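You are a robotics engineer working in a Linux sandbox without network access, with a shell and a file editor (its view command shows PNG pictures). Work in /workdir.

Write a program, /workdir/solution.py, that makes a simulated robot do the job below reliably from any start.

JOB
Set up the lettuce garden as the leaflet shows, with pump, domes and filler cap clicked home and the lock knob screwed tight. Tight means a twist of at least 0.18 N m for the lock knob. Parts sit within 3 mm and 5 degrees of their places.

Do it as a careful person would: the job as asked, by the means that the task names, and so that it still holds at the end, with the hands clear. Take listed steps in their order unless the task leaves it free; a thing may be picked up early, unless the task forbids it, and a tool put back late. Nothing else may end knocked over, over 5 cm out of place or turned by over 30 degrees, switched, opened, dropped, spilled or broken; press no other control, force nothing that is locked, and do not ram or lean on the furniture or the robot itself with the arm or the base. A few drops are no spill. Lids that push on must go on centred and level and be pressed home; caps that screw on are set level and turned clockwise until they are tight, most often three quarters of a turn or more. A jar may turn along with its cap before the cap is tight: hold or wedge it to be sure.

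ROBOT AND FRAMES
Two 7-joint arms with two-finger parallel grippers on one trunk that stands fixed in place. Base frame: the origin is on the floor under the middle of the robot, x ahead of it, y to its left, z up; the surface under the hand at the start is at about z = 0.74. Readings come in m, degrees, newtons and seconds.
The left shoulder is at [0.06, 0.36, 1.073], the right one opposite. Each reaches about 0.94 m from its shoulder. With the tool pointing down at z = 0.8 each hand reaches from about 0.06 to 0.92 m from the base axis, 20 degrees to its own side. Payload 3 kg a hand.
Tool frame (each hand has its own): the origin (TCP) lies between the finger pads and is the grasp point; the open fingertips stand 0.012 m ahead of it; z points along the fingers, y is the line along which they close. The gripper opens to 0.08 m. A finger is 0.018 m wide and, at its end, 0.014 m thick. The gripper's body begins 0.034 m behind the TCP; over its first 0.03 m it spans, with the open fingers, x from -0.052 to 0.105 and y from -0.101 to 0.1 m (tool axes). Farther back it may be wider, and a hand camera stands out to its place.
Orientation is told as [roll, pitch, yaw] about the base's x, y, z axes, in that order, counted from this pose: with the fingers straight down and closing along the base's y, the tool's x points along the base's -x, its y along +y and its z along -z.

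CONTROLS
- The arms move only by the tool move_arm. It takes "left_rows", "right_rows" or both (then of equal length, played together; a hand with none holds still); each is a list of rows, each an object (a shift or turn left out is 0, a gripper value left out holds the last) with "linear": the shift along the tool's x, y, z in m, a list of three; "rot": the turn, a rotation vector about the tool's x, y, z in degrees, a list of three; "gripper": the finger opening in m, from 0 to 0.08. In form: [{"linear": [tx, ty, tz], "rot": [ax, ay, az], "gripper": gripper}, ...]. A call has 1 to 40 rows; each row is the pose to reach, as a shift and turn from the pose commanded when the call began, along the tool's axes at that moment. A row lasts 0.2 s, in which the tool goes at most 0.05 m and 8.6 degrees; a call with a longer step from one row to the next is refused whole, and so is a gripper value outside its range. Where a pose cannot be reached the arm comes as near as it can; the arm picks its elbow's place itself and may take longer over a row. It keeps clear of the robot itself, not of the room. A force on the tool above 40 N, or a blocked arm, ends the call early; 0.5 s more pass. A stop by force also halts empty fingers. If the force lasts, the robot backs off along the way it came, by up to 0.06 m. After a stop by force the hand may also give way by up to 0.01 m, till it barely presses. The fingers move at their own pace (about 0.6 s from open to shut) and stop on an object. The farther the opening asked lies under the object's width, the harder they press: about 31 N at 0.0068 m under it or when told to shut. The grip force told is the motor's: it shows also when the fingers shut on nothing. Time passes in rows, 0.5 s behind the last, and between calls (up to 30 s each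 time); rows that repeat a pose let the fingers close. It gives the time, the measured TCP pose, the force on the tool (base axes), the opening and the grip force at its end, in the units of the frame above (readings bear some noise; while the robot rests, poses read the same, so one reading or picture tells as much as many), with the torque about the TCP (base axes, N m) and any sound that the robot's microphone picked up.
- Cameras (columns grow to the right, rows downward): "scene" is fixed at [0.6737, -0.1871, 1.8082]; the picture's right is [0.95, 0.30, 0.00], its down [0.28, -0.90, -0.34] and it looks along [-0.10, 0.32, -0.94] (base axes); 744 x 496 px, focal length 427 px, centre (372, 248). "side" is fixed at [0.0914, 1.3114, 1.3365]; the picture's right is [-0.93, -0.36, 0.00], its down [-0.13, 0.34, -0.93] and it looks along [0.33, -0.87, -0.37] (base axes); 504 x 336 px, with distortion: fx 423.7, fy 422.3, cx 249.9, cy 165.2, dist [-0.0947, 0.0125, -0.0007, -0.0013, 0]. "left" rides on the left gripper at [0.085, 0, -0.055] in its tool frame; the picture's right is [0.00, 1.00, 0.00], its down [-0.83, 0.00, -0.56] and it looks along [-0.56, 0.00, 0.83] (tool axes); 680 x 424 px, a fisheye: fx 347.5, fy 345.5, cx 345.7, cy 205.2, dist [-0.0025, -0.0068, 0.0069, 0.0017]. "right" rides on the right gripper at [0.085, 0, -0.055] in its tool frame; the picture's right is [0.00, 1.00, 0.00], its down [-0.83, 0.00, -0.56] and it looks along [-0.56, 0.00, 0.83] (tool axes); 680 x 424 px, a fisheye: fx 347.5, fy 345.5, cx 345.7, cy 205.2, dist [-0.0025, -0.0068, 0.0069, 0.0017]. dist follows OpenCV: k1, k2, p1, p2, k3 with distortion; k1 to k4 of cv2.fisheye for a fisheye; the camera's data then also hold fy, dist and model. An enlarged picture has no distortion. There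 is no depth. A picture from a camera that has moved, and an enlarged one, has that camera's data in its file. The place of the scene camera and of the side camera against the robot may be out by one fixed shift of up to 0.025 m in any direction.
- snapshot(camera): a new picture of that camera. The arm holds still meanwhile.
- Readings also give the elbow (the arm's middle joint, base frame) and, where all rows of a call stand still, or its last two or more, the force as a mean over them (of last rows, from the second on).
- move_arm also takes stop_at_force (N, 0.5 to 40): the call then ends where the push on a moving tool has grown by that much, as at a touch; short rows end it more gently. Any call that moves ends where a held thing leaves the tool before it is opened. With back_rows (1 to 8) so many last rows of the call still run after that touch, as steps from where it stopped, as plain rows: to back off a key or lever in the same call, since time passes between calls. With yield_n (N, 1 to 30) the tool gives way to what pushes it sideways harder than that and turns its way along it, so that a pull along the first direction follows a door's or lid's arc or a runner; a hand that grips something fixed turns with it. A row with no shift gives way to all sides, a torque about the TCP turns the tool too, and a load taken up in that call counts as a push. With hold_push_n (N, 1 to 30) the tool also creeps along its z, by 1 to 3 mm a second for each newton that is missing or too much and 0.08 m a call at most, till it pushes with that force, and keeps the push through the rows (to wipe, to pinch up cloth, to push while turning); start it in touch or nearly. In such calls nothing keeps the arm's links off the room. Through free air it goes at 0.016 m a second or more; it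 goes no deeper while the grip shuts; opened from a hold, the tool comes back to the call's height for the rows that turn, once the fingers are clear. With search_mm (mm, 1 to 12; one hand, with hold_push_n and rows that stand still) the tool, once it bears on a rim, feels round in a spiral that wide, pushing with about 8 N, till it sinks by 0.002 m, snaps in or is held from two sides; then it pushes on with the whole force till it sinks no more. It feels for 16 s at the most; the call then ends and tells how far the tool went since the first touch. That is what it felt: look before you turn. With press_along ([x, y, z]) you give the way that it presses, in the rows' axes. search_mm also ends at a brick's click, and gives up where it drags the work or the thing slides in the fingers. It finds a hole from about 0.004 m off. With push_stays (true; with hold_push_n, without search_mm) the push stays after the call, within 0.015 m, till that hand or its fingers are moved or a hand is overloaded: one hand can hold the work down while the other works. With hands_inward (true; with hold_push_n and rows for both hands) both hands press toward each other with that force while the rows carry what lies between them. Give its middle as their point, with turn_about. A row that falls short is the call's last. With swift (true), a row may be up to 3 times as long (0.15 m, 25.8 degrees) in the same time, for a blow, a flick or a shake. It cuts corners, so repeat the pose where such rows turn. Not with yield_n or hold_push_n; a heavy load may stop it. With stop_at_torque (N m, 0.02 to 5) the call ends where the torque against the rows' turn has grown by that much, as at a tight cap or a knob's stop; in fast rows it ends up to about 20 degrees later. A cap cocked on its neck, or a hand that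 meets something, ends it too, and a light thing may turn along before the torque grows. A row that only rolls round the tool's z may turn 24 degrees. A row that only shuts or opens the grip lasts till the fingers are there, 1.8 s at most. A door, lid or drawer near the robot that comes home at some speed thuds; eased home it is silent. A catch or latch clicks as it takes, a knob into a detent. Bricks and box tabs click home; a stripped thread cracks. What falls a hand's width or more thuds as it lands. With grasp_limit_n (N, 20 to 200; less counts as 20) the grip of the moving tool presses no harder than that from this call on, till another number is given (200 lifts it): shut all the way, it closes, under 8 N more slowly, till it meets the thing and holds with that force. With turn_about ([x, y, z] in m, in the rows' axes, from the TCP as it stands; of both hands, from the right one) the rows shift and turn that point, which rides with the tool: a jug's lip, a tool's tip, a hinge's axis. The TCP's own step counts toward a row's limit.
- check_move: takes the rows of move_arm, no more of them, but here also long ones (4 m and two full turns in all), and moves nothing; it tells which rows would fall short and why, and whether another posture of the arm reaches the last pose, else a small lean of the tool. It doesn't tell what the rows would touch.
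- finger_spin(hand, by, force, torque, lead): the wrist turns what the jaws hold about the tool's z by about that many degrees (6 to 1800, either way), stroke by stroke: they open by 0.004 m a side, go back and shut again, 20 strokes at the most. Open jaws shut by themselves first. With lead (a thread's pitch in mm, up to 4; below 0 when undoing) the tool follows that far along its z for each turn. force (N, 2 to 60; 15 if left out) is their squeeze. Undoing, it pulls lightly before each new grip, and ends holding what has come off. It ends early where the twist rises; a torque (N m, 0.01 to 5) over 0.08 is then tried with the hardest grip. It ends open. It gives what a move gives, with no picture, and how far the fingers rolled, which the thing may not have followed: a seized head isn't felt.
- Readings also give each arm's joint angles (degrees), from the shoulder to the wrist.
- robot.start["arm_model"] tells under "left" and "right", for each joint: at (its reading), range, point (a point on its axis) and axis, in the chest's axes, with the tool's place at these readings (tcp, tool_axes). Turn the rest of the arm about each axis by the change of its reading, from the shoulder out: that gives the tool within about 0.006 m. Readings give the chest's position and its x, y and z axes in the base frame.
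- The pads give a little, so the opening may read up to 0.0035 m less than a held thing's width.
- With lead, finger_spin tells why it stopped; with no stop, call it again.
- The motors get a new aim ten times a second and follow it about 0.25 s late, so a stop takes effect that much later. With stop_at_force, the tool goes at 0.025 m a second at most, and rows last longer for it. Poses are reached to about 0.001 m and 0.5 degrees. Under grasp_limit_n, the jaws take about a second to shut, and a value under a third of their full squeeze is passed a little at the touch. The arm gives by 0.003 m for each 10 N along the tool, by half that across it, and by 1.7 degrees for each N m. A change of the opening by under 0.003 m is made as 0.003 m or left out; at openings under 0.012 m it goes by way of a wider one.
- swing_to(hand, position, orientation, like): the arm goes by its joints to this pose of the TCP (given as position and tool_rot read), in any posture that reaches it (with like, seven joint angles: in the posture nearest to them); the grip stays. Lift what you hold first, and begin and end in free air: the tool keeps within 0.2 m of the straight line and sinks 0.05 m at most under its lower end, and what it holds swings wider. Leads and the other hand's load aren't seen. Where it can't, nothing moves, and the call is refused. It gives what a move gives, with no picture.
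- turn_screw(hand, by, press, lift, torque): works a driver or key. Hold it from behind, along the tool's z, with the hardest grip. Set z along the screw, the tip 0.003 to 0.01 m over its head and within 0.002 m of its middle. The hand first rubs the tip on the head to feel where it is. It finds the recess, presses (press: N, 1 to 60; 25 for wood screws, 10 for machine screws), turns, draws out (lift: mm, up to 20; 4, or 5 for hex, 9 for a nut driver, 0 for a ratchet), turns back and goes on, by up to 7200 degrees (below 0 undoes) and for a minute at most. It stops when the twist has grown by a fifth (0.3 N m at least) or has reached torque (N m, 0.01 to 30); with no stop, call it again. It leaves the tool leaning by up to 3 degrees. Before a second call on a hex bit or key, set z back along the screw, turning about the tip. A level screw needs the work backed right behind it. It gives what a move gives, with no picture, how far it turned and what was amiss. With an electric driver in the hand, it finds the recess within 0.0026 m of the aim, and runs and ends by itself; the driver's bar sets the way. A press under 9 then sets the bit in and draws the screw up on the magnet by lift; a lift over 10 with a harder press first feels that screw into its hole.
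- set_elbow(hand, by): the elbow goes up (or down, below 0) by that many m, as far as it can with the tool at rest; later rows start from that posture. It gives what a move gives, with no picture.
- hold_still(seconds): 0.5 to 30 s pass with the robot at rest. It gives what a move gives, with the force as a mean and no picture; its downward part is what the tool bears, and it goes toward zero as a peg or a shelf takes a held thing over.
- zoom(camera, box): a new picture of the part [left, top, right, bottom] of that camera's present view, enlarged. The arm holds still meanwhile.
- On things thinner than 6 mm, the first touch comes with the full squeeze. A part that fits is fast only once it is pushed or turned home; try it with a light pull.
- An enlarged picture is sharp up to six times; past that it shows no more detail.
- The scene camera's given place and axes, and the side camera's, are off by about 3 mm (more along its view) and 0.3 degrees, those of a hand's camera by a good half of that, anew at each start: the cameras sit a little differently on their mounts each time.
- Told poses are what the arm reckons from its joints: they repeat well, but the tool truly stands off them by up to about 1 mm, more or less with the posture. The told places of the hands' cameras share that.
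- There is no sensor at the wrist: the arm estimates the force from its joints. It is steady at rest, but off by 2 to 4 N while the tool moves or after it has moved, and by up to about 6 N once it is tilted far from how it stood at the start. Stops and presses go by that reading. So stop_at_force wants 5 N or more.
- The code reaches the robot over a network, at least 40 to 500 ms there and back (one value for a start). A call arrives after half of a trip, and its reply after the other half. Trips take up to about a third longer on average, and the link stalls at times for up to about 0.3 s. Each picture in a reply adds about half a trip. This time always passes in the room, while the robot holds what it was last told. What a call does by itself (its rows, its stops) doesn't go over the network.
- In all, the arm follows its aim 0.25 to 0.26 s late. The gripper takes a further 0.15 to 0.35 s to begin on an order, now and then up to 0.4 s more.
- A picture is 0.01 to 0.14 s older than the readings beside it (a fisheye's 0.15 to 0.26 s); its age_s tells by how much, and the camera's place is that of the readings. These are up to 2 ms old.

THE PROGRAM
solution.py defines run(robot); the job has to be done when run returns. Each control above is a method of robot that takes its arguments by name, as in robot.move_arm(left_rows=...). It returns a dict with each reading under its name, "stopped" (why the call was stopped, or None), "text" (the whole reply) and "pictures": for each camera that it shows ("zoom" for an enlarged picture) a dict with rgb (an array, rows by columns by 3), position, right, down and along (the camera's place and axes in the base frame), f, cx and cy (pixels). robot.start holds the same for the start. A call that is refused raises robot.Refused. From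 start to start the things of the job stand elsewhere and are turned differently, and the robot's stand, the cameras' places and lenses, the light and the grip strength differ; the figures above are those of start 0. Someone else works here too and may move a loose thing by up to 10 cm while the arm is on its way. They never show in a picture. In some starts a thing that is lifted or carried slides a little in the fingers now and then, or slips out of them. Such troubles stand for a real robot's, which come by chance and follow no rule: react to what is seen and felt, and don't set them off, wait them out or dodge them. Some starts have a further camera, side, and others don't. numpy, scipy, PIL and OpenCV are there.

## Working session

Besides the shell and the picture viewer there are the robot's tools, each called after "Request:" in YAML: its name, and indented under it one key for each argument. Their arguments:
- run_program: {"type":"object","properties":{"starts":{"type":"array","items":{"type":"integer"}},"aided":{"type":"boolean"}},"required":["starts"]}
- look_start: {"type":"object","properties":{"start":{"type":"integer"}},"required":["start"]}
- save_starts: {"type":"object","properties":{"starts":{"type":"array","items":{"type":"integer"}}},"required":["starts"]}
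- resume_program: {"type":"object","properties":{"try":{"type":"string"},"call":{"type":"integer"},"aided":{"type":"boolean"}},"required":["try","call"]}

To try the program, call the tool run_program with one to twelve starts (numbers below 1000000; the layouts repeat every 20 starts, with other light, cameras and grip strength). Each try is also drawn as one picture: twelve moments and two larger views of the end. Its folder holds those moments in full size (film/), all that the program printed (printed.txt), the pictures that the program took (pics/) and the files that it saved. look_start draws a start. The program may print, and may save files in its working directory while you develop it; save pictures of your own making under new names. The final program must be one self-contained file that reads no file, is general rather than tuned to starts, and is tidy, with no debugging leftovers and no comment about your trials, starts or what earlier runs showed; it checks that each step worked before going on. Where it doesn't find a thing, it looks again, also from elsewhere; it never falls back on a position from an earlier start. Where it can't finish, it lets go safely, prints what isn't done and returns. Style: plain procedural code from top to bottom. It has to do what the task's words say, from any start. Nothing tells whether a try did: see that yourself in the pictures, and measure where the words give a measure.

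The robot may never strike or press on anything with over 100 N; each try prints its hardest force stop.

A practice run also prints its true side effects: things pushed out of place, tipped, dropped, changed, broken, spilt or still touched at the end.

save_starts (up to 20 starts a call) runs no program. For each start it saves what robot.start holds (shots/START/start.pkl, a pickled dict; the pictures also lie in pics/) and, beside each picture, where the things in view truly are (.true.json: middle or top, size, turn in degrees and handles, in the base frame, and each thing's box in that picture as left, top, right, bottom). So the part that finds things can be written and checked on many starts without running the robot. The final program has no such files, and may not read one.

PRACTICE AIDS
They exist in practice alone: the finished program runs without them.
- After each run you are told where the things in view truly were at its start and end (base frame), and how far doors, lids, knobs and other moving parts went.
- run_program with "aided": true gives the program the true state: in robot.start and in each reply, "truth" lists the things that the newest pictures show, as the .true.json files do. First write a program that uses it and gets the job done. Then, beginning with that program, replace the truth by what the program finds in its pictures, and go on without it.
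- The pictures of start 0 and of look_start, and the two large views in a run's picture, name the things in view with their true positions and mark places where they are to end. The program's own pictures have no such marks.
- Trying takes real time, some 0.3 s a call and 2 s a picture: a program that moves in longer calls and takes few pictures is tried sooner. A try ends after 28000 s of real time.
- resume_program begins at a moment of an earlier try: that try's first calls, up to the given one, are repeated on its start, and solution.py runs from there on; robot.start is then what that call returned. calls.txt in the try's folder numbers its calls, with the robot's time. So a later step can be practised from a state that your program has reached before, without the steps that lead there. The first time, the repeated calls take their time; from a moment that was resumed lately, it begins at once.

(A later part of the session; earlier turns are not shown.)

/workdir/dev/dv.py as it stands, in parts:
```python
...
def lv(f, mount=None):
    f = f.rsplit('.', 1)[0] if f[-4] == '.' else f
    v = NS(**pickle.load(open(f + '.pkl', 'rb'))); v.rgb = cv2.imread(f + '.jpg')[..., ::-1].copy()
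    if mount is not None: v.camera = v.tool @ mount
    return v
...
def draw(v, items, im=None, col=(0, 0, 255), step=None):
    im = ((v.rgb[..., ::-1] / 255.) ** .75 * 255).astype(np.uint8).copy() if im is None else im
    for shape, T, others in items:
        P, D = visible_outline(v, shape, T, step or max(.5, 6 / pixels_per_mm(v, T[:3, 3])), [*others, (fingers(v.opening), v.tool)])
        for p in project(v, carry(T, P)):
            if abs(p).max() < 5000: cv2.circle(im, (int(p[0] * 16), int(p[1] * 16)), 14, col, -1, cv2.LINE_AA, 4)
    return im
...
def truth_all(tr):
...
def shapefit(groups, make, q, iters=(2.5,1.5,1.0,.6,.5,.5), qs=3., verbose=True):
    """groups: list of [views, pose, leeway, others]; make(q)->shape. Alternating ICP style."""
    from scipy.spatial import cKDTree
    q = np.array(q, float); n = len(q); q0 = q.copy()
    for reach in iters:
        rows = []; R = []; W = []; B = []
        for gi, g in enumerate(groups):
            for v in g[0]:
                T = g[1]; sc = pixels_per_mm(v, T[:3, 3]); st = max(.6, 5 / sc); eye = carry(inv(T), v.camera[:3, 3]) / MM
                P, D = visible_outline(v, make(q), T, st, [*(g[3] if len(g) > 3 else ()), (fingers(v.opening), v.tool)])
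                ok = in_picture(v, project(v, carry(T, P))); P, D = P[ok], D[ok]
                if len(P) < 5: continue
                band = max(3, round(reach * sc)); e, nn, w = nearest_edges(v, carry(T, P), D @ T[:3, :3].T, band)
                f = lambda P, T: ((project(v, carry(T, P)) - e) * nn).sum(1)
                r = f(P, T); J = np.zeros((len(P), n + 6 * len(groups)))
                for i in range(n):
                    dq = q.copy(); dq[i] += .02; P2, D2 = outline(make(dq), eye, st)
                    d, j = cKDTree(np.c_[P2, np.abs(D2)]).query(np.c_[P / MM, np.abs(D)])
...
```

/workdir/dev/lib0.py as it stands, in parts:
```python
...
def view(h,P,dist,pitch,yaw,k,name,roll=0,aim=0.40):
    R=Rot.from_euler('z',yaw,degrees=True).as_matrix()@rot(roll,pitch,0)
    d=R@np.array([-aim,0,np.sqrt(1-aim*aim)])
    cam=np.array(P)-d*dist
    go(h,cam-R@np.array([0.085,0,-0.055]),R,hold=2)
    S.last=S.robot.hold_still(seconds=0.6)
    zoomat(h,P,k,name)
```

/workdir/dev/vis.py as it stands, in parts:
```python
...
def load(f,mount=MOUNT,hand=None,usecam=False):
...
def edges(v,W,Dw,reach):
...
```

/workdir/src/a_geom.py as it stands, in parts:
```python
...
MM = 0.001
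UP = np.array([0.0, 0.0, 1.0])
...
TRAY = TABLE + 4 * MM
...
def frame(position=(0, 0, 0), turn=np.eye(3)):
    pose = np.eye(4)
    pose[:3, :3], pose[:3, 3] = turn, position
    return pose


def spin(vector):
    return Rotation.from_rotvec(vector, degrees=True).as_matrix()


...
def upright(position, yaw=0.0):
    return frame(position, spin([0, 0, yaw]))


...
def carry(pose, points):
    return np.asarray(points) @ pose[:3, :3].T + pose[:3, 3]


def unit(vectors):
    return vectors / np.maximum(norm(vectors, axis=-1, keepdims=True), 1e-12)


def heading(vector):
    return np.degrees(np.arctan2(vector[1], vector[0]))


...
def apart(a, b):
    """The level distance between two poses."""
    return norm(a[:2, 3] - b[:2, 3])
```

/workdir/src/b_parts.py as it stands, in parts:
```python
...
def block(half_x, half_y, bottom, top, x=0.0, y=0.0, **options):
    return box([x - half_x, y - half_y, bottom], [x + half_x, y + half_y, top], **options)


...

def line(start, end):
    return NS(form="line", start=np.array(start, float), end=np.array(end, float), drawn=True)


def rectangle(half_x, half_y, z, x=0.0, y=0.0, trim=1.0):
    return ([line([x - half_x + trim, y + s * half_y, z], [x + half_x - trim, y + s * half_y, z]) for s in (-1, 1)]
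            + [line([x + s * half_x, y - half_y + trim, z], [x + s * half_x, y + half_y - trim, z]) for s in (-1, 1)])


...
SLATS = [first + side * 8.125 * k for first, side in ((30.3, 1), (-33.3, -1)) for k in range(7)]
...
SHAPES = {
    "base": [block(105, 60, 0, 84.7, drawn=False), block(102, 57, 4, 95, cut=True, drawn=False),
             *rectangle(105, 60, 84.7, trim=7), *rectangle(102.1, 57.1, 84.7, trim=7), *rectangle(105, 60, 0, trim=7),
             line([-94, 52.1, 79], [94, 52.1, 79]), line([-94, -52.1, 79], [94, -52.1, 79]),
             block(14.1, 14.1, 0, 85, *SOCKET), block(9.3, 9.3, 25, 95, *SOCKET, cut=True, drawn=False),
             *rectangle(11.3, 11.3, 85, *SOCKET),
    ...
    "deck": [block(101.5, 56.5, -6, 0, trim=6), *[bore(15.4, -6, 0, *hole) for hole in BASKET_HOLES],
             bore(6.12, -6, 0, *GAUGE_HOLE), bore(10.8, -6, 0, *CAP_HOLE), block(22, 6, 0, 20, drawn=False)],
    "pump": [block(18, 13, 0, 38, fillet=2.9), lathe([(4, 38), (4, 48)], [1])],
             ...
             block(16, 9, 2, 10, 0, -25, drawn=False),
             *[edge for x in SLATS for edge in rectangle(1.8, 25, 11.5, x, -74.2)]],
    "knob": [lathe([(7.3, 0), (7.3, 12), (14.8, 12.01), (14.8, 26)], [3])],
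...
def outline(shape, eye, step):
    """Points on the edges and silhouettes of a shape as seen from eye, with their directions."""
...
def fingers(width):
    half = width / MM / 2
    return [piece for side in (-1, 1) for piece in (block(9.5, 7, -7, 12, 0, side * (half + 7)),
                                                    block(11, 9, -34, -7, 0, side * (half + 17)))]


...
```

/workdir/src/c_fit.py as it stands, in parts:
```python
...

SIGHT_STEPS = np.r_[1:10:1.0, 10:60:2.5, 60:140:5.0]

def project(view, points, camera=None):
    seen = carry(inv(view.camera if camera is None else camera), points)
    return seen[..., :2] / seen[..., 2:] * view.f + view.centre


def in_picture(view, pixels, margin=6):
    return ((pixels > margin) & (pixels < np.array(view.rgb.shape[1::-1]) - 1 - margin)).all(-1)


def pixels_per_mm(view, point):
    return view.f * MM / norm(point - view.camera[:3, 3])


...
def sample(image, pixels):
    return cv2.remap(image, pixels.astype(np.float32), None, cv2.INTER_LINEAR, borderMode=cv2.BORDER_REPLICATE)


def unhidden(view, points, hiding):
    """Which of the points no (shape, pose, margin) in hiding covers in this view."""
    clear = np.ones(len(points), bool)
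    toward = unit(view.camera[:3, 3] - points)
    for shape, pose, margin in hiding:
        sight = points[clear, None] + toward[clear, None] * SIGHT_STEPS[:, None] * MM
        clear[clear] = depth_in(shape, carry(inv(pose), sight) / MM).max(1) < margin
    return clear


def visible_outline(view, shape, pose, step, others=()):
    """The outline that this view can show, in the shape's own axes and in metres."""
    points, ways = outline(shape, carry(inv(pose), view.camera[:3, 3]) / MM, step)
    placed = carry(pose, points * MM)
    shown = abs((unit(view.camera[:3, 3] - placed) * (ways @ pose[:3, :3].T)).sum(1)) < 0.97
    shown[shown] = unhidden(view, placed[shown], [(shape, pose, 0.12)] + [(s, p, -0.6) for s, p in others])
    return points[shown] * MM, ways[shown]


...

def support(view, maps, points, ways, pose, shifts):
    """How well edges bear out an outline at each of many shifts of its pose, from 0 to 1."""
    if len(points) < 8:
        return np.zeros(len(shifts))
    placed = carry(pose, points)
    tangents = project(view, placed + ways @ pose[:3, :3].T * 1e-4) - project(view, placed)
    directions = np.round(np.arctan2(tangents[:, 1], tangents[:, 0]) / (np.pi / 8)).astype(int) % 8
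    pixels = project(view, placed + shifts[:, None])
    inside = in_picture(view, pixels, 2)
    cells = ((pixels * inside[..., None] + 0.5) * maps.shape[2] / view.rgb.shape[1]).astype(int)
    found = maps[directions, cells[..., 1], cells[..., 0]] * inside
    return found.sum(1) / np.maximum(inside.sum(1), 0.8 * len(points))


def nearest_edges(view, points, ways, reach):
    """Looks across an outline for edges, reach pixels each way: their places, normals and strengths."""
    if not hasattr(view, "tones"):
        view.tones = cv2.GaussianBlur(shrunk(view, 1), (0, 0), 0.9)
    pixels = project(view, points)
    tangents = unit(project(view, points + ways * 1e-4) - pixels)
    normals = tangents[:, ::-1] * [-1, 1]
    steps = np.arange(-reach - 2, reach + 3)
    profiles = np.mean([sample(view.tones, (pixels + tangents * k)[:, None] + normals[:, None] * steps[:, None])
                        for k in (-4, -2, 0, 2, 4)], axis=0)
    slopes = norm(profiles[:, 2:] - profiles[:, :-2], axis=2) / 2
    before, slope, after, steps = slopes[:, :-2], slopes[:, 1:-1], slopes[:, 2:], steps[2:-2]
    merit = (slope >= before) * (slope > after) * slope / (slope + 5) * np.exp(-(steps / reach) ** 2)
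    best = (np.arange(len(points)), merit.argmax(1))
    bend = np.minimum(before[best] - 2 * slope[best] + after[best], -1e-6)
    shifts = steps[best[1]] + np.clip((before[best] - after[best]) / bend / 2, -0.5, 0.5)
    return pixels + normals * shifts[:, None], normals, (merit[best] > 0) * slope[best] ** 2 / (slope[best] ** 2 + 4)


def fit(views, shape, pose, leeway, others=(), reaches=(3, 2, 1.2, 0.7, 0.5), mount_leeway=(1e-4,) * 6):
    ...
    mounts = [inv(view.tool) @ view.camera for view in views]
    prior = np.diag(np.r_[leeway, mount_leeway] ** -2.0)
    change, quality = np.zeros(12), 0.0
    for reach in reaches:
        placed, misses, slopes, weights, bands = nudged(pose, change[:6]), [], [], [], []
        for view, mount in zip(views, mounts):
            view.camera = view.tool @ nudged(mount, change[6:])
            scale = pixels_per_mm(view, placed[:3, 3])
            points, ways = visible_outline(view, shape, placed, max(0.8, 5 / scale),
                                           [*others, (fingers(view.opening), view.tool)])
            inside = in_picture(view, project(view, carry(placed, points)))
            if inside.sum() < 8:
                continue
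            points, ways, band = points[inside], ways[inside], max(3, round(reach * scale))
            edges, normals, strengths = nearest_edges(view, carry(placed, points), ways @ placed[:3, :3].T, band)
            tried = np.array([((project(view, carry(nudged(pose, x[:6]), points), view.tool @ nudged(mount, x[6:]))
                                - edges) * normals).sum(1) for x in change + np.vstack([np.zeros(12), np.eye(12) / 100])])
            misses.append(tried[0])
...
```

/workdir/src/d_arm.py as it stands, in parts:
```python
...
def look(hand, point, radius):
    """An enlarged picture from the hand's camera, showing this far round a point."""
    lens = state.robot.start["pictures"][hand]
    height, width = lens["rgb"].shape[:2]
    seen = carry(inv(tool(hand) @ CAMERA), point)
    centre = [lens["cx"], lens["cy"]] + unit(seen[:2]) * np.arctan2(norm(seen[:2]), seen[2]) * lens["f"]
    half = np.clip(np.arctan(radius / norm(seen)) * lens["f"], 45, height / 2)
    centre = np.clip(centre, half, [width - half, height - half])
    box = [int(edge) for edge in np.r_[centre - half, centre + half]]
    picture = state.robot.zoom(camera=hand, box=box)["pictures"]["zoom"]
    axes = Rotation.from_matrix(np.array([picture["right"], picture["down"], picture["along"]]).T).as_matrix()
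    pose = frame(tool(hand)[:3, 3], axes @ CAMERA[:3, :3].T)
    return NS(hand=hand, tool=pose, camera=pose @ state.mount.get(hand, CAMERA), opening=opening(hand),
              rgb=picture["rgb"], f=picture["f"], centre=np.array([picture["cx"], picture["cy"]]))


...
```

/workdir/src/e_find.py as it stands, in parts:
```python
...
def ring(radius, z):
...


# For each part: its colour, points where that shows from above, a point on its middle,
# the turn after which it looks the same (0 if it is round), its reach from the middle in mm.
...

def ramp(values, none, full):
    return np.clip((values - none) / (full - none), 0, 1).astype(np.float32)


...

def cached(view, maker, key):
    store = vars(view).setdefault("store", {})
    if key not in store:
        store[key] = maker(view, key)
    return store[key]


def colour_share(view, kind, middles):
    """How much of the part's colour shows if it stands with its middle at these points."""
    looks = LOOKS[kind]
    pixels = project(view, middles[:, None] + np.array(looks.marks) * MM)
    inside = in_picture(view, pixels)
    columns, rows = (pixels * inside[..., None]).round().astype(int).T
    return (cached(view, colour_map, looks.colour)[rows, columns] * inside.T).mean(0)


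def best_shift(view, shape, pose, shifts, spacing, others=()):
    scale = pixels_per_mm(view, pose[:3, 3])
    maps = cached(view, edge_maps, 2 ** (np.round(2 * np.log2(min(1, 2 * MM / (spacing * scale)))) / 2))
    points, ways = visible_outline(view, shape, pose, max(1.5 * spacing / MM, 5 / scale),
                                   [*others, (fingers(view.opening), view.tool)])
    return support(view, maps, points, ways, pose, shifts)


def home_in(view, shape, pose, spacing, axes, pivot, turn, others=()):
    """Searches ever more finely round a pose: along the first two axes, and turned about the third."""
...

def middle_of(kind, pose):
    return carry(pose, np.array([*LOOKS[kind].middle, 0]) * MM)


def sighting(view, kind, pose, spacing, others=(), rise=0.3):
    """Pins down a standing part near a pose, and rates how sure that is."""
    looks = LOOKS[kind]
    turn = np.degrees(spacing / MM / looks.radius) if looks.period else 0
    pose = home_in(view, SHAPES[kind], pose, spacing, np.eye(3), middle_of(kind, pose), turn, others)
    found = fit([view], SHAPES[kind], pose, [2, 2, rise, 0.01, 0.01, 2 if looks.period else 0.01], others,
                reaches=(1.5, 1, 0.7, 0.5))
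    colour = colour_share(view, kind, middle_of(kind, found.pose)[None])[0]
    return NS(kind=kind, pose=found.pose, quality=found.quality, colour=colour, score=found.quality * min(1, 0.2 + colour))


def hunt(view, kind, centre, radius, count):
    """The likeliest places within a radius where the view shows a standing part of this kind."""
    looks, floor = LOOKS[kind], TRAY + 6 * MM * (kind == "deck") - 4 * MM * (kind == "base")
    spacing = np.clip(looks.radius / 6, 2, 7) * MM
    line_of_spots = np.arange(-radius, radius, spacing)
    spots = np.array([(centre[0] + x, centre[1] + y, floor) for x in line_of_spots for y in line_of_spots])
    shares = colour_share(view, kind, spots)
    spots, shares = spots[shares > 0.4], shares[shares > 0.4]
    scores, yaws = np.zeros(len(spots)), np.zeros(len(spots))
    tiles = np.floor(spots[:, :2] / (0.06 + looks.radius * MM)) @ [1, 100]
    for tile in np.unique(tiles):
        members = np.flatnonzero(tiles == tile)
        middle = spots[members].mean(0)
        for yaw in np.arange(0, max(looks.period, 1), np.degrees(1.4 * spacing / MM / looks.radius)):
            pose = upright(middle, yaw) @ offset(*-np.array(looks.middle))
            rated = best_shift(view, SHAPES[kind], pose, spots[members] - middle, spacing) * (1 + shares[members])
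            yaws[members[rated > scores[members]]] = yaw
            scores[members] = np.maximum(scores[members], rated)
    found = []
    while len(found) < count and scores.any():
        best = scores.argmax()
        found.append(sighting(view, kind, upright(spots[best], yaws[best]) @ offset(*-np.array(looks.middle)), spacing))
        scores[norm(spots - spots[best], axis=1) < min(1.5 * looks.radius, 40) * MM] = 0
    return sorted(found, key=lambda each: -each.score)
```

View /tmp/m.png

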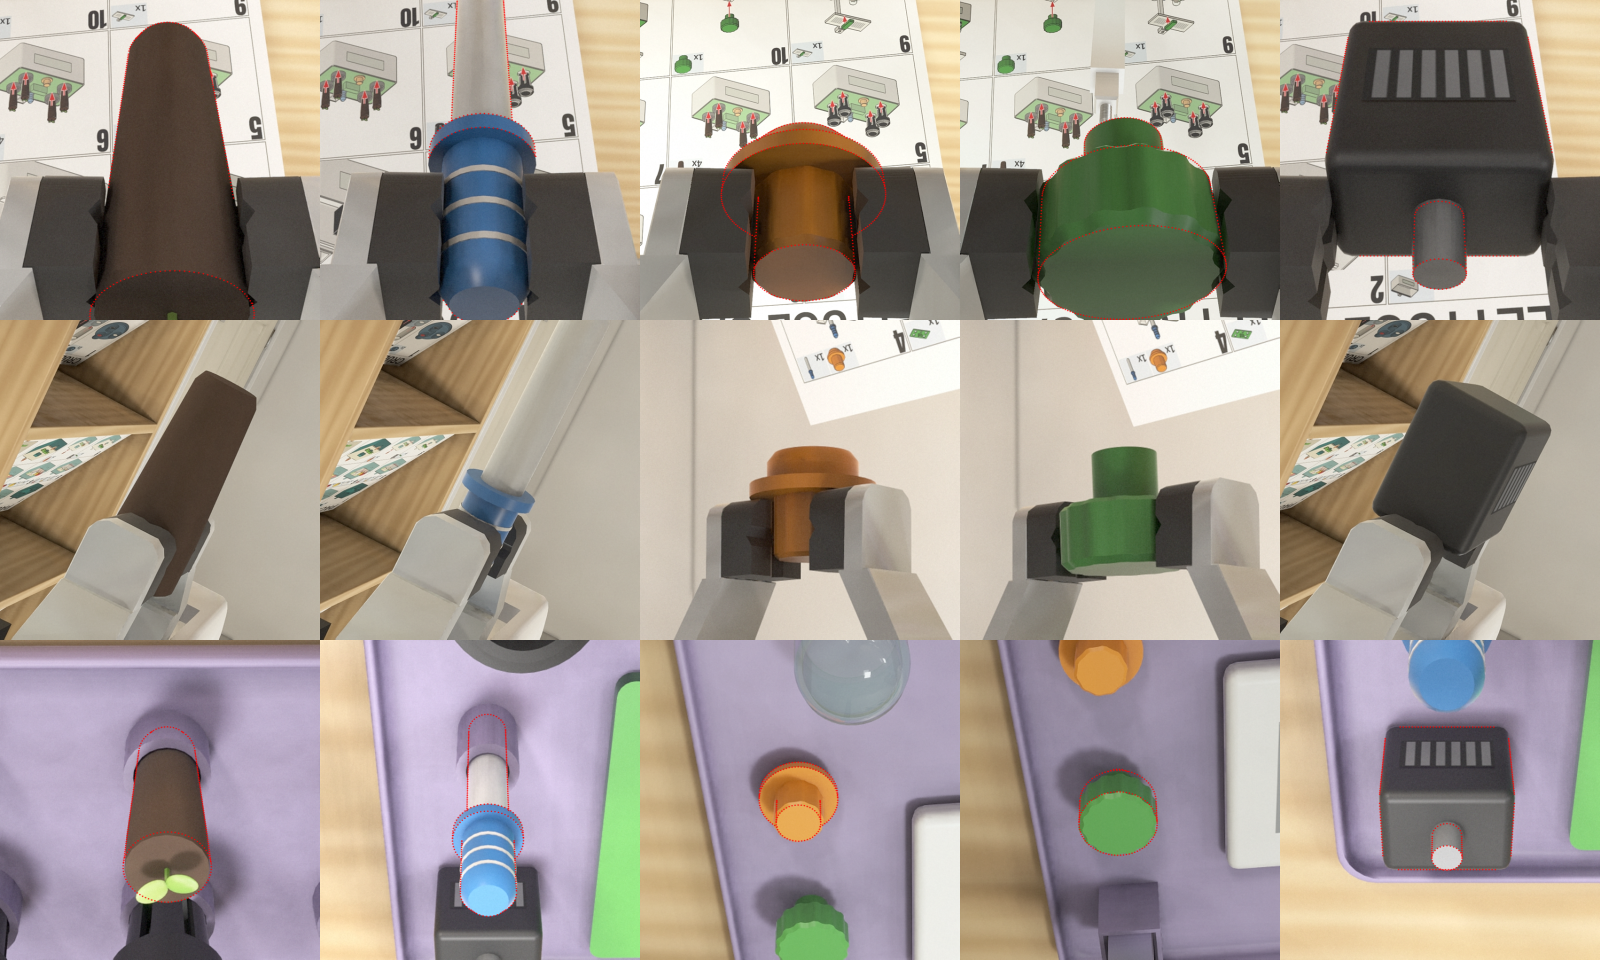

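```bash
cd /workdir; python3 - <<'E'
s=open('src/e_find.py').read()
a=s.index('# For each part: its colour'); b=s.index('def ramp')
s=s[:a]+'''def looks(colours, radius, top, period=0, middle=(0, 0), foot=0):
    """How a standing part looks: where which colours show, its radius and height, the turn after which its
    outline repeats (0 if it is round), its middle, and how much of its foot a holder may hide."""
    return NS(colours=colours, radius=radius, top=top, period=period, middle=np.array([*middle, 0]) * MM, foot=foot)


LOOKS = {
    "base": looks({"pale": ring(40, 85)}, 120, 85, period=180),
    "deck": looks({"green": ring(20, 0)}, 115, 20, period=180),
    "hood": looks({"green": ring(6, 27), "pale": ring(30, 11)}, 110, 27, period=180, middle=(0, -74.2)),
    "post": looks({"any": [(0, 0, 100)]}, 20, 231, period=90, foot=32),
    "cap": looks({"orange": ring(4, 24) + ring(11, 10)}, 15, 24),
    "gauge": looks({"blue": ring(3, 82)}, 10, 84, foot=28),
    "knob": looks({"green": ring(9, 26)}, 15, 26),
    "pump": looks({"dark": ring(9, 36)}, 22, 48, period=180),
    "basket": looks({"dark": ring(15, 52)}, 19, 55, foot=12),
    "plug": looks({"brown": ring(9, 55), "green": ring(3, 70)}, 12, 70, foot=12),
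    "dome": looks({"clear": ring(9, 28)}, 18, 36),
}
COUNTS = {"basket": 4, "plug": 4, "dome": 4}
TWO_FACED = ("base", "deck", "hood")


'''+s[b:]
a=s.index('def colour_share'); b=s.index('def best_shift')
s=s[:a]+'''def colour_share(view, kind, middles):
    """How well the part's colours show if it stands with its middle at these points, from 0 to 1."""
    shares = []
    for colour, marks in LOOKS[kind].colours.items():
        pixels = project(view, middles[:, None] + np.array(marks) * MM)
        inside = in_picture(view, pixels)
        columns, rows = (pixels * inside[..., None]).round().astype(int).T
        shares.append((cached(view, colour_map, colour)[rows, columns] * inside.T).mean(0))
    return np.minimum(shares[0], 3 * shares[-1])


'''+s[b:]
a=s.index('def middle_of')
s=s[:a]+'''def middle_of(kind, pose):
    return carry(pose, LOOKS[kind].middle)


def half_turned(kind, pose):
    return pose @ upright(2 * LOOKS[kind].middle, 180)


def sighting(view, kind, pose, spacing, others=(), rise=0.3):
    """Pins down a standing part near a pose, and rates how sure that is and how much of it shows."""
    part, shape = LOOKS[kind], SHAPES[kind]
    holder = [([block(13, 13, 0, part.foot)], pose)] if part.foot else []
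    turn = np.degrees(spacing / MM / part.radius) if part.period else 0
    pose = home_in(view, shape, pose, spacing, np.eye(3), middle_of(kind, pose), turn, [*others, *holder])
    found = fit([view], shape, pose, [2, 2, rise, 0.01, 0.01, 2 if part.period else 0.01], [*others, *holder],
                reaches=(1.5, 1, 0.7, 0.5))
    colour = colour_share(view, kind, middle_of(kind, found.pose)[None])[0]
    whole, _ = visible_outline(view, shape, pose, part.radius / 8, holder)
    shown = carry(pose, whole)
    shown = in_picture(view, project(view, shown)) & unhidden(view, shown, [(s, p, 0) for s, p in others])
    return NS(kind=kind, pose=found.pose, score=found.quality * min(1, 0.2 + colour), shown=shown.mean())


def hunt(view, kind, centre, radius, count):
    """The likeliest places within a radius where the view shows a standing part of this kind."""
    part, floor = LOOKS[kind], TRAY + 6 * MM * (kind == "deck") - 4 * MM * (kind == "base")
    spacing = np.clip(part.radius / 6, 2, 7) * MM
    steps = np.arange(-radius, radius, spacing)
    spots = np.stack(np.meshgrid(centre[0] + steps, centre[1] + steps, floor), axis=-1).reshape(-1, 3)
    shares = colour_share(view, kind, spots)
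    spots, shares = spots[shares > 0.4], shares[shares > 0.4]
    scores, yaws = np.zeros(len(spots)), np.zeros(len(spots))
    tiles = np.floor((spots - spots.min(0, initial=9))[:, :2] / (0.05 + 2.5 * part.radius * MM)) @ [1, 100]
    for tile in np.unique(tiles):
        members = np.flatnonzero(tiles == tile)
        middle = spots[members].mean(0)
        for yaw in np.arange(0, max(part.period, 1), np.degrees(1.5 * spacing / MM / part.radius)):
            pose = upright(middle, yaw) @ frame(-part.middle)
            rated = best_shift(view, SHAPES[kind], pose, spots[members] - middle, spacing) * (1 + shares[members])
            yaws[members[rated > scores[members]]] = yaw
            scores[members] = np.maximum(scores[members], rated)
    found, least = [], 0.6 * scores.max(initial=0)
    while len(found) < count and scores.max(initial=0) > least:
        best = scores.argmax()
        found.append(sighting(view, kind, upright(spots[best], yaws[best]) @ frame(-part.middle), spacing))
        scores[norm(spots - spots[best], axis=1) < min(1.5 * part.radius, 40) * MM] = 0
    if kind in TWO_FACED:
        found += [sighting(view, kind, half_turned(kind, each.pose), 2 * MM) for each in found if each.score > 0.4]
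    return sorted(found, key=lambda each: -each.score)


def covers(thing, point, margin=0.0):
    """Whether a point lies within a thing's outline as seen from above."""
    inside = carry(inv(thing.pose), point)[:2] / MM - LOOKS[thing.kind].middle[:2] / MM
    half = {"base": (105, 60), "deck": (101, 56), "hood": (100, 45)}.get(thing.kind)
    return (abs(inside) < np.add(half, margin)).all() if half else norm(inside) < LOOKS[thing.kind].radius + margin


def neighbours(things, point, radius=0.1):
    return [(SHAPES[thing.kind], thing.pose) for thing in things if covers(thing, point, radius / MM)]


def stocktake(views, kind, count, known):
    """Up to count standing parts of a kind, clear of the known things, that the views agree on."""
    def taken(pose, things):
        return any(covers(thing, middle_of(kind, pose), 5) for thing in things)

    leads = [lead for view in views for lead in hunt(view, kind, view.aim, 1.2 * view.radius, count + 2)]
    rated, tried = [], []
    for lead in sorted(leads, key=lambda each: -each.score * each.shown):
        seen = any(apart(lead.pose, pose) < 0.005 and lead.pose[:3, 0] @ pose[:3, 0] > 0.9 for pose in tried)
        if lead.score < 0.4 or seen or taken(lead.pose, known) or len(tried) >= count + 4:
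            continue
        tried.append(lead.pose)
        middle = middle_of(kind, lead.pose) + UP * min(LOOKS[kind].top, 100) * MM
        checks = [sighting(view, kind, lead.pose, 1.5 * MM, neighbours(known, middle)) for view in views
                  if in_picture(view, project(view, middle), 15)] or [lead]
        weights = np.array([check.shown for check in checks]) ** 3
        best = max(checks, key=lambda check: check.score * check.shown)
        rated.append(NS(kind=kind, pose=best.pose, seat=None,
                        score=weights @ [check.score for check in checks] / (weights.sum() + 0.1)))
    found = []
    for thing in sorted(rated, key=lambda each: -each.score):
        if len(found) < count and thing.score > 0.42 and not taken(thing.pose, found):
            found.append(thing)
    return found

'''
open('src/e_find.py','w').write(s)
s=open('src/d_arm.py').read()
s=s.replace("""              rgb=picture["rgb"], f=picture["f"], centre""","""              aim=np.array(point), radius=radius, rgb=picture["rgb"], f=picture["f"],
              centre""")
open('src/d_arm.py','w').write(s)
s=open('src/b_parts.py').read()
s=s.replace("block(22, 6, 0, 20, drawn=False)","block(22, 6, -3, 20, fillet=2.5)")
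open('src/b_parts.py','w').write(s)
E
cat > dev/t_stock.py <<'E'
exec(open('/workdir/dev/dv.py').read())
for run in sys.argv[1:]:
    tr=truth_all(pickle.load(open(run+'/truth.pkl','rb')))
    V=[lv(f) for f in sorted(glob.glob(run+'/*survey.pkl'))][:8]
    for v in V:
        if not hasattr(v,'aim'): v.aim=v.camera[:3,3]+[0.09,0,0]; v.radius=.21
    known=[]; out=[]; t0=time.time()
    for k in LOOKS:
        T=[p for n,p in tr if n==k]; t1=time.time()
        F=stocktake(V,k,COUNTS.get(k,1),known); known+=F; o=[]
        for s in F:
            d=[apart(s.pose,p) for p in T]; i=int(np.argmin(d)); per=360 if k in TWO_FACED else max(LOOKS[k].period,1)
            dy=abs((heading(s.pose[:,0])-heading(T[i][:,0])+per/2)%per-per/2)
            o.append('%.2f'%s.score+('' if d[i]<.007 and dy<6 else '!!(%.3f,%d,%s)'%(d[i],dy,s.pose[:2,3])))
        out.append(k+' '+' '.join(o)+('' if len(F)==len(T) else ' MISSING')+(' [%.0fs]'%(time.time()-t1) if time.time()-t1>6 else ''))
    print(run[5:],'%.0fs'%(time.time()-t0),'; '.join(out),flush=True)
E
export OMP_NUM_THREADS=1; python3 dev/t_stock.py runs/011_start{0,1,6,9} > /tmp/o1 2>&1 & python3 dev/t_stock.py runs/011_start{13,14,15,19}; wait; cat /tmp/o1
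```

```text
011_start13 98s base 0.82 [37s]; deck 0.93 [14s]; hood 0.94 [17s]; post 0.75 [15s]; cap 0.85; gauge 0.86; knob 0.73; pump 0.93 [7s]; basket 0.85 0.84 0.78 0.74; plug 0.76 0.76 0.69 0.68; dome 0.76 0.70 0.69 0.68
011_start14 81s base 0.65 [29s]; deck 0.87 [8s]; hood 0.65!!(0.011,0,[ 0.82 -0.2 ]) [11s]; post 0.49!!(0.815,40,[0.64 0.46]) [17s]; cap 0.90; gauge 0.83; knob 0.77; pump 0.91 [9s]; basket 0.87 0.85 0.84 0.78; plug 0.77 0.71 0.70 0.65; dome 0.84 0.77 0.64 0.63
011_start15 106s base 0.76 [38s]; deck 0.91 [14s]; hood 0.95 [22s]; post 0.66 [16s]; cap 0.81; gauge 0.81; knob 0.74; pump 0.78 [7s]; basket 0.80 0.77 0.75 0.63; plug 0.81 0.70 0.67 0.63; dome 0.77 0.76 0.75 0.75
011_start19 77s base 0.82 [27s]; deck 0.87 [7s]; hood  MISSING [11s]; post 0.75 [16s]; cap 0.81; gauge 0.74; knob 0.70; pump 0.84 [8s]; basket 0.83 0.82 0.79 0.78; plug 0.72 0.70 0.64 0.64; dome 0.79 0.70 0.67 0.64
011_start0 85s base 0.52 [31s]; deck 0.78 [9s]; hood  MISSING [15s]; post 0.54 [15s]; cap 0.82; gauge 0.68; knob 0.71; pump 0.84 [6s]; basket 0.76 0.72 0.65 0.58; plug 0.77 0.67 0.59 0.59; dome 0.79 0.78 0.75 0.69
011_start1 87s base 0.74 [30s]; deck 0.85 [9s]; hood  MISSING [14s]; post 0.79 [16s]; cap 0.72; gauge 0.46; knob 0.73; pump 0.68 [8s]; basket 0.76 0.69 0.65 0.58; plug 0.60 0.59!!(0.458,0,[ 0.72 -0.13]) 0.59 0.54!!(0.524,0,[ 0.88 -0.11]); dome 0.78 0.77 0.77 0.76
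011_start6 108s base 0.68 [38s]; deck 0.93 [17s]; hood 0.96 [20s]; post 0.50!!(0.760,27,[0.47 0.39]) [16s]; cap 0.84; gauge 0.85; knob 0.70; pump 0.86 [8s]; basket 0.86 0.85 0.83 0.79; plug 0.79 0.74 0.68 0.68; dome 0.76 0.74 0.71 0.70
011_start9 91s base 0.52 [30s]; deck 0.91 [13s]; hood 0.96 [19s]; post 0.57!!(0.530,43,[0.32 0.08]) [16s]; cap 0.91; gauge 0.82; knob 0.74; pump 0.83; basket 0.84 0.79 0.78 0.76; plug 0.73 0.58!!(0.547,0,[ 0.84 -0.1 ]) 0.54 0.50; dome 0.73 0.63 0.60 0.60
```

```bash
cd /workdir; python3 - <<'E'
s=open('src/c_fit.py').read()
s=s.replace("""    return pixels + normals * shifts[:, None], normals, (merit[best] > 0) * slope[best] ** 2 / (slope[best] ** 2 + 4)""","""    edges = pixels + normals * shifts[:, None]
    ends = sample(view.tones, edges[:, None] + tangents[:, None] * np.array([[-1.5], [1.5]]))
    strength = np.maximum(slope[best] - norm(ends[:, 0] - ends[:, 1], axis=1) / 2, 0) * (merit[best] > 0)
    return edges, normals, strength ** 2 / (strength ** 2 + 2)""")
s=s.replace('''def visible_outline(view, shape, pose, step, others=()):
    """The outline that this view can show, in the shape's own axes and in metres."""
    points, ways = outline(shape, carry(inv(pose), view.camera[:3, 3]) / MM, step)
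    placed = carry(pose, points * MM)
    shown = abs((unit(view.camera[:3, 3] - placed) * (ways @ pose[:3, :3].T)).sum(1)) < 0.97
    shown[shown] = unhidden(view, placed[shown], [(shape, pose, 0.12)] + [(s, p, -0.6) for s, p in others])
''','''def visible_outline(view, shape, pose, step, others=()):
    """The outline that neither the fingers nor other (shape, pose) pairs hide, in the shape's axes and in metres."""
    points, ways = outline(shape, carry(inv(pose), view.camera[:3, 3]) / MM, step)
    placed = carry(pose, points * MM)
    shown = abs((unit(view.camera[:3, 3] - placed) * (ways @ pose[:3, :3].T)).sum(1)) < 0.97
    shown[shown] = unhidden(view, placed[shown], [(shape, pose, 0.12), (fingers(view.opening), view.tool, -0.6),
                                                  *[(other, place, -0.6) for other, place in others]])
''')
s=s.replace("""max(0.8, 5 / scale),
                                           [*others, (fingers(view.opening), view.tool)])""","max(0.8, 5 / scale), others)")
s=s.replace('''    for shape, pose, margin in hiding:
        sight = points[clear, None] + toward[clear, None] * SIGHT_STEPS[:, None] * MM
''','''    for shape, pose, margin in hiding:
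        ahead = np.maximum(((pose[:3, 3] - points) * toward).sum(1, keepdims=True) - 0.1, 0)
        sight = (points + toward * ahead)[clear, None] + toward[clear, None] * SIGHT_STEPS[:, None] * MM
''')
s=s.replace("SIGHT_STEPS = np.r_[1:10:1.0, 10:60:2.5, 60:140:5.0]","SIGHT_STEPS = np.r_[1:8:1.0, 8:50:3.0, 50:150:5.0]")
s=s.replace('''def support(view, maps, points, ways, pose, shifts):
    """How well edges bear out an outline at each of many shifts of its pose, from 0 to 1."""
    if len(points) < 8:
        return np.zeros(len(shifts))
''','''def cached(view, maker, key):
    store = vars(view).setdefault("store", {})
    if key not in store:
        store[key] = maker(view, key)
    return store[key]


def support(view, points, ways, pose, shifts, spacing):
    """How well edges bear out an outline at each of many shifts of its pose, from 0 to 1."""
    if len(points) < 8:
        return np.zeros(len(shifts))
    scale = min(1, 2 * MM / spacing / pixels_per_mm(view, pose[:3, 3]))
    maps = cached(view, edge_maps, 2 ** (np.round(2 * np.log2(scale)) / 2))
''').replace("0.8 * len(points)","0.7 * len(points)")
open('src/c_fit.py','w').write(s)

s=open('src/e_find.py').read()
a=s.index('def cached'); b=s.index('def colour_share'); s=s[:a]+s[b:]
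a=s.index('def best_shift'); b=s.index('def middle_of')
s=s[:a]+'''def sketch(shape, spacing):
    """The shape without the printed lines that a search this coarse cannot tell apart."""
    return [piece for piece in shape if spacing < 1.6 * MM or not getattr(piece, "printed", False)]


def home_in(view, shape, pose, spacing, axes, pivot, turn, others=()):
    """Searches ever more finely round a pose: along the first two axes, and turned about the third."""
    grid = np.array([a * axes[0] + b * axes[1] for a in range(-3, 4) for b in range(-3, 4)])
    while spacing > 0.5 * MM:
        step = max(1.5 * spacing / MM, 7 / pixels_per_mm(view, pivot))
        points, ways = visible_outline(view, sketch(shape, spacing), pose, step, others)
        turned = [frame(pivot, spin(axes[2] * turn * k)) @ frame(-pivot) @ pose for k in (range(-2, 3) if turn else [0])]
        scores = np.array([support(view, points, ways, each, grid * spacing, spacing) for each in turned])
        which, where = np.unravel_index((scores - 0.002 * norm(grid, axis=1)).argmax(), scores.shape)
        pose, pivot = frame(grid[where] * spacing) @ turned[which], pivot + grid[where] * spacing
        spacing, turn = spacing / 2, turn / 2
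    return pose


'''+s[b:]
a=s.index('    tiles = np.floor'); b=s.index('    found, least')
s=s[:a]+'''    tiles = np.floor(spots[:, :2] / 0.07) @ [1, 100] * (kind not in LARGE)
    for tile in np.unique(tiles):
        members = np.flatnonzero(tiles == tile)
        middle = spots[members].mean(0)
        for turns, yaw in enumerate(np.arange(0, max(part.period, 1), np.degrees(1.5 * spacing / MM / part.radius))):
            pose = upright(middle, yaw) @ frame(-part.middle)
            if turns == 0 or kind not in LARGE:
                seen_from = upright(view.camera[:3, 3] * [1, 1, 0] + UP * floor) if kind in LARGE else pose
                points, ways = visible_outline(view, sketch(SHAPES[kind], spacing), seen_from, 1.5 * spacing / MM)
            rated = support(view, points, ways, pose, spots[members] - middle, spacing) * (1 + shares[members])
            yaws[members[rated > scores[members]]] = yaw
            scores[members] = np.maximum(scores[members], rated)
'''+s[b:]
s=s.replace("TWO_FACED","LARGE").replace("0.6 * scores.max(initial=0)","0.7 * scores.max(initial=0)")
s=s.replace("""for each in found if each.score > 0.4]""","for each in found if each.score > 0.35]")
s=s.replace('''    return NS(kind=kind, pose=found.pose, score=found.quality * min(1, 0.2 + colour), shown=shown.mean())''','''    return NS(kind=kind, pose=found.pose, score=found.quality * min(1, 0.2 + colour), shown=shown.sum() / (len(shown) + 1))''')
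s=s.replace('''"hood": looks({"green": ring(6, 27), "pale": ring(30, 11)}''','''"hood": looks({"green": ring(6, 27)}''')
open('src/e_find.py','w').write(s)
s=open('src/b_parts.py').read()
s=s.replace('''def line(start, end):
    return NS(form="line", start=np.array(start, float), end=np.array(end, float), drawn=True)


def rectangle(half_x, half_y, z, x=0.0, y=0.0, trim=1.0):
    return ([line([x - half_x + trim, y + s * half_y, z], [x + half_x - trim, y + s * half_y, z]) for s in (-1, 1)]
            + [line([x + s * half_x, y - half_y + trim, z], [x + s * half_x, y + half_y - trim, z]) for s in (-1, 1)])
''','''def line(start, end, printed=False):
    return NS(form="line", start=np.array(start, float), end=np.array(end, float), printed=printed)


def rectangle(half_x, half_y, z, x=0.0, y=0.0, trim=1.0):
    return ([line([x - half_x + trim, y + s * half_y, z], [x + half_x - trim, y + s * half_y, z]) for s in (-1, 1)]
            + [line([x + s * half_x, y - half_y + trim, z], [x + s * half_x, y + half_y - trim, z]) for s in (-1, 1)])
''')
s=s.replace("*[edge for x in SLATS for edge in rectangle(1.8, 25, 11.5, x, -74.2)]],","*[line([x, -98, 11.5], [x, -50, 11.5], printed=True) for slat in SLATS for x in (slat - 1.8, slat + 1.8)],\n             *[line([x - 1, y, 11.5], [x + 1, y, 11.5], printed=True) for x in SLATS for y in (-99.2, -49.2)]],")
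open('src/b_parts.py','w').write(s)
s=open('dev/dv.py').read()
s=s.replace("[*others, (fingers(v.opening), v.tool)]","others").replace("[*(g[3] if len(g) > 3 else ()), (fingers(v.opening), v.tool)]","g[3] if len(g) > 3 else ()")
open('dev/dv.py','w').write(s)
E
sed -i 's/TWO_FACED/LARGE/' dev/t_stock.py
export OMP_NUM_THREADS=1; python3 dev/t_stock.py runs/011_start{0,1,6,9} > /tmp/o1 2>&1 & python3 dev/t_stock.py runs/011_start{13,14,15,19}; wait; cat /tmp/o1
```

```text
011_start13 57s base 0.81 [14s]; deck 0.93; hood 0.94; post 0.71 [20s]; cap 0.84; gauge 0.79; knob 0.72; pump 0.93 [8s]; basket 0.84 0.81 0.76 0.74; plug 0.75 0.70 0.68 0.61; dome 0.74 0.67 0.66 0.65
011_start14 49s base 0.65 [8s]; deck 0.87; hood 0.93; post 0.51!!(0.395,4,[ 0.46 -0.43]) [20s]; cap 0.89; gauge 0.75; knob 0.70; pump 0.89 [9s]; basket 0.84 0.83 0.82 0.80; plug 0.71 0.68 0.66 0.65; dome 0.81 0.78 0.63 0.61
011_start15 56s base 0.76 [12s]; deck 0.90; hood 0.95; post 0.55 [19s]; cap 0.81; gauge 0.75; knob 0.70; pump 0.70 [10s]; basket 0.74 0.72 0.70 0.59; plug 0.78 0.70 0.57 0.50; dome 0.76 0.74 0.72 0.71
011_start19 52s base 0.82 [9s]; deck 0.87; hood 0.91; post 0.69 [20s]; cap 0.79; gauge 0.64; knob 0.67; pump 0.80 [10s]; basket 0.81 0.78 0.76 0.75; plug 0.68 0.66 0.63 0.63; dome 0.79 0.69 0.65 0.61
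011_start0 52s base 0.51 [10s]; deck 0.77; hood 0.94; post 0.49 [19s]; cap 0.82; gauge 0.59; knob 0.65; pump 0.82 [9s]; basket 0.75 0.68 0.62 0.54; plug 0.73 0.55 0.50 0.45; dome 0.79 0.79 0.74 0.70
011_start1 52s base 0.74 [10s]; deck 0.86; hood 0.90; post 0.70 [20s]; cap 0.69; gauge  MISSING; knob 0.71; pump 0.66 [8s]; basket 0.73 0.64 0.61 0.54; plug 0.64 0.58 0.44 MISSING; dome 0.75 0.74 0.73 0.73
011_start6 55s base 0.68 [12s]; deck 0.93; hood 0.96; post  MISSING [19s]; cap 0.85; gauge 0.77; knob 0.66; pump 0.82 [10s]; basket 0.83 0.83 0.81 0.80; plug 0.78 0.70 0.67 0.63; dome 0.71 0.70 0.69 0.68
011_start9 55s base 0.51 [11s]; deck 0.91; hood 0.96; post  MISSING [20s]; cap 0.89; gauge 0.77; knob 0.72; pump 0.82 [9s]; basket 0.82 0.78 0.76 0.74; plug 0.68 0.54 0.45 0.44!!(0.546,0,[ 0.84 -0.1 ]); dome 0.67 0.54 0.53 0.51
```

```bash
cd /workdir; ls; ls src dev runs | head -100; wc -l src/*.py dev/*.py
```

```text
dev
pics
runs
shots
solution.py
src
start0
dev:
cal1.py
cal2.py
cal3.pkl
cal3.py
cal4.py
cal5.py
dv.py
hook.py
lib0.py
m_survey.py
mont.py
t_hunt.py
t_stock.py
vis.py

runs:
002_start3
003_start4
004_start0
005_start0
006_start0
007_start2
008_start13
008_start22
008_start4
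008_start7
009_start4
010_start4
011_start0
011_start1
011_start13
011_start14
011_start15
011_start19
011_start6
011_start9

src:
a_geom.py
b_parts.py
c_fit.py
d_arm.py
e_find.py
   85 src/a_geom.py
  148 src/b_parts.py
  143 src/c_fit.py
  119 src/d_arm.py
  177 src/e_find.py
   24 dev/cal1.py
    7 dev/cal2.py
   27 dev/cal3.py
   30 dev/cal4.py
   34 dev/cal5.py
   88 dev/dv.py
   15 dev/hook.py
   53 dev/lib0.py
   20 dev/m_survey.py
   14 dev/mont.py
   20 dev/t_hunt.py
   16 dev/t_stock.py
  194 dev/vis.py
 1214 total
```

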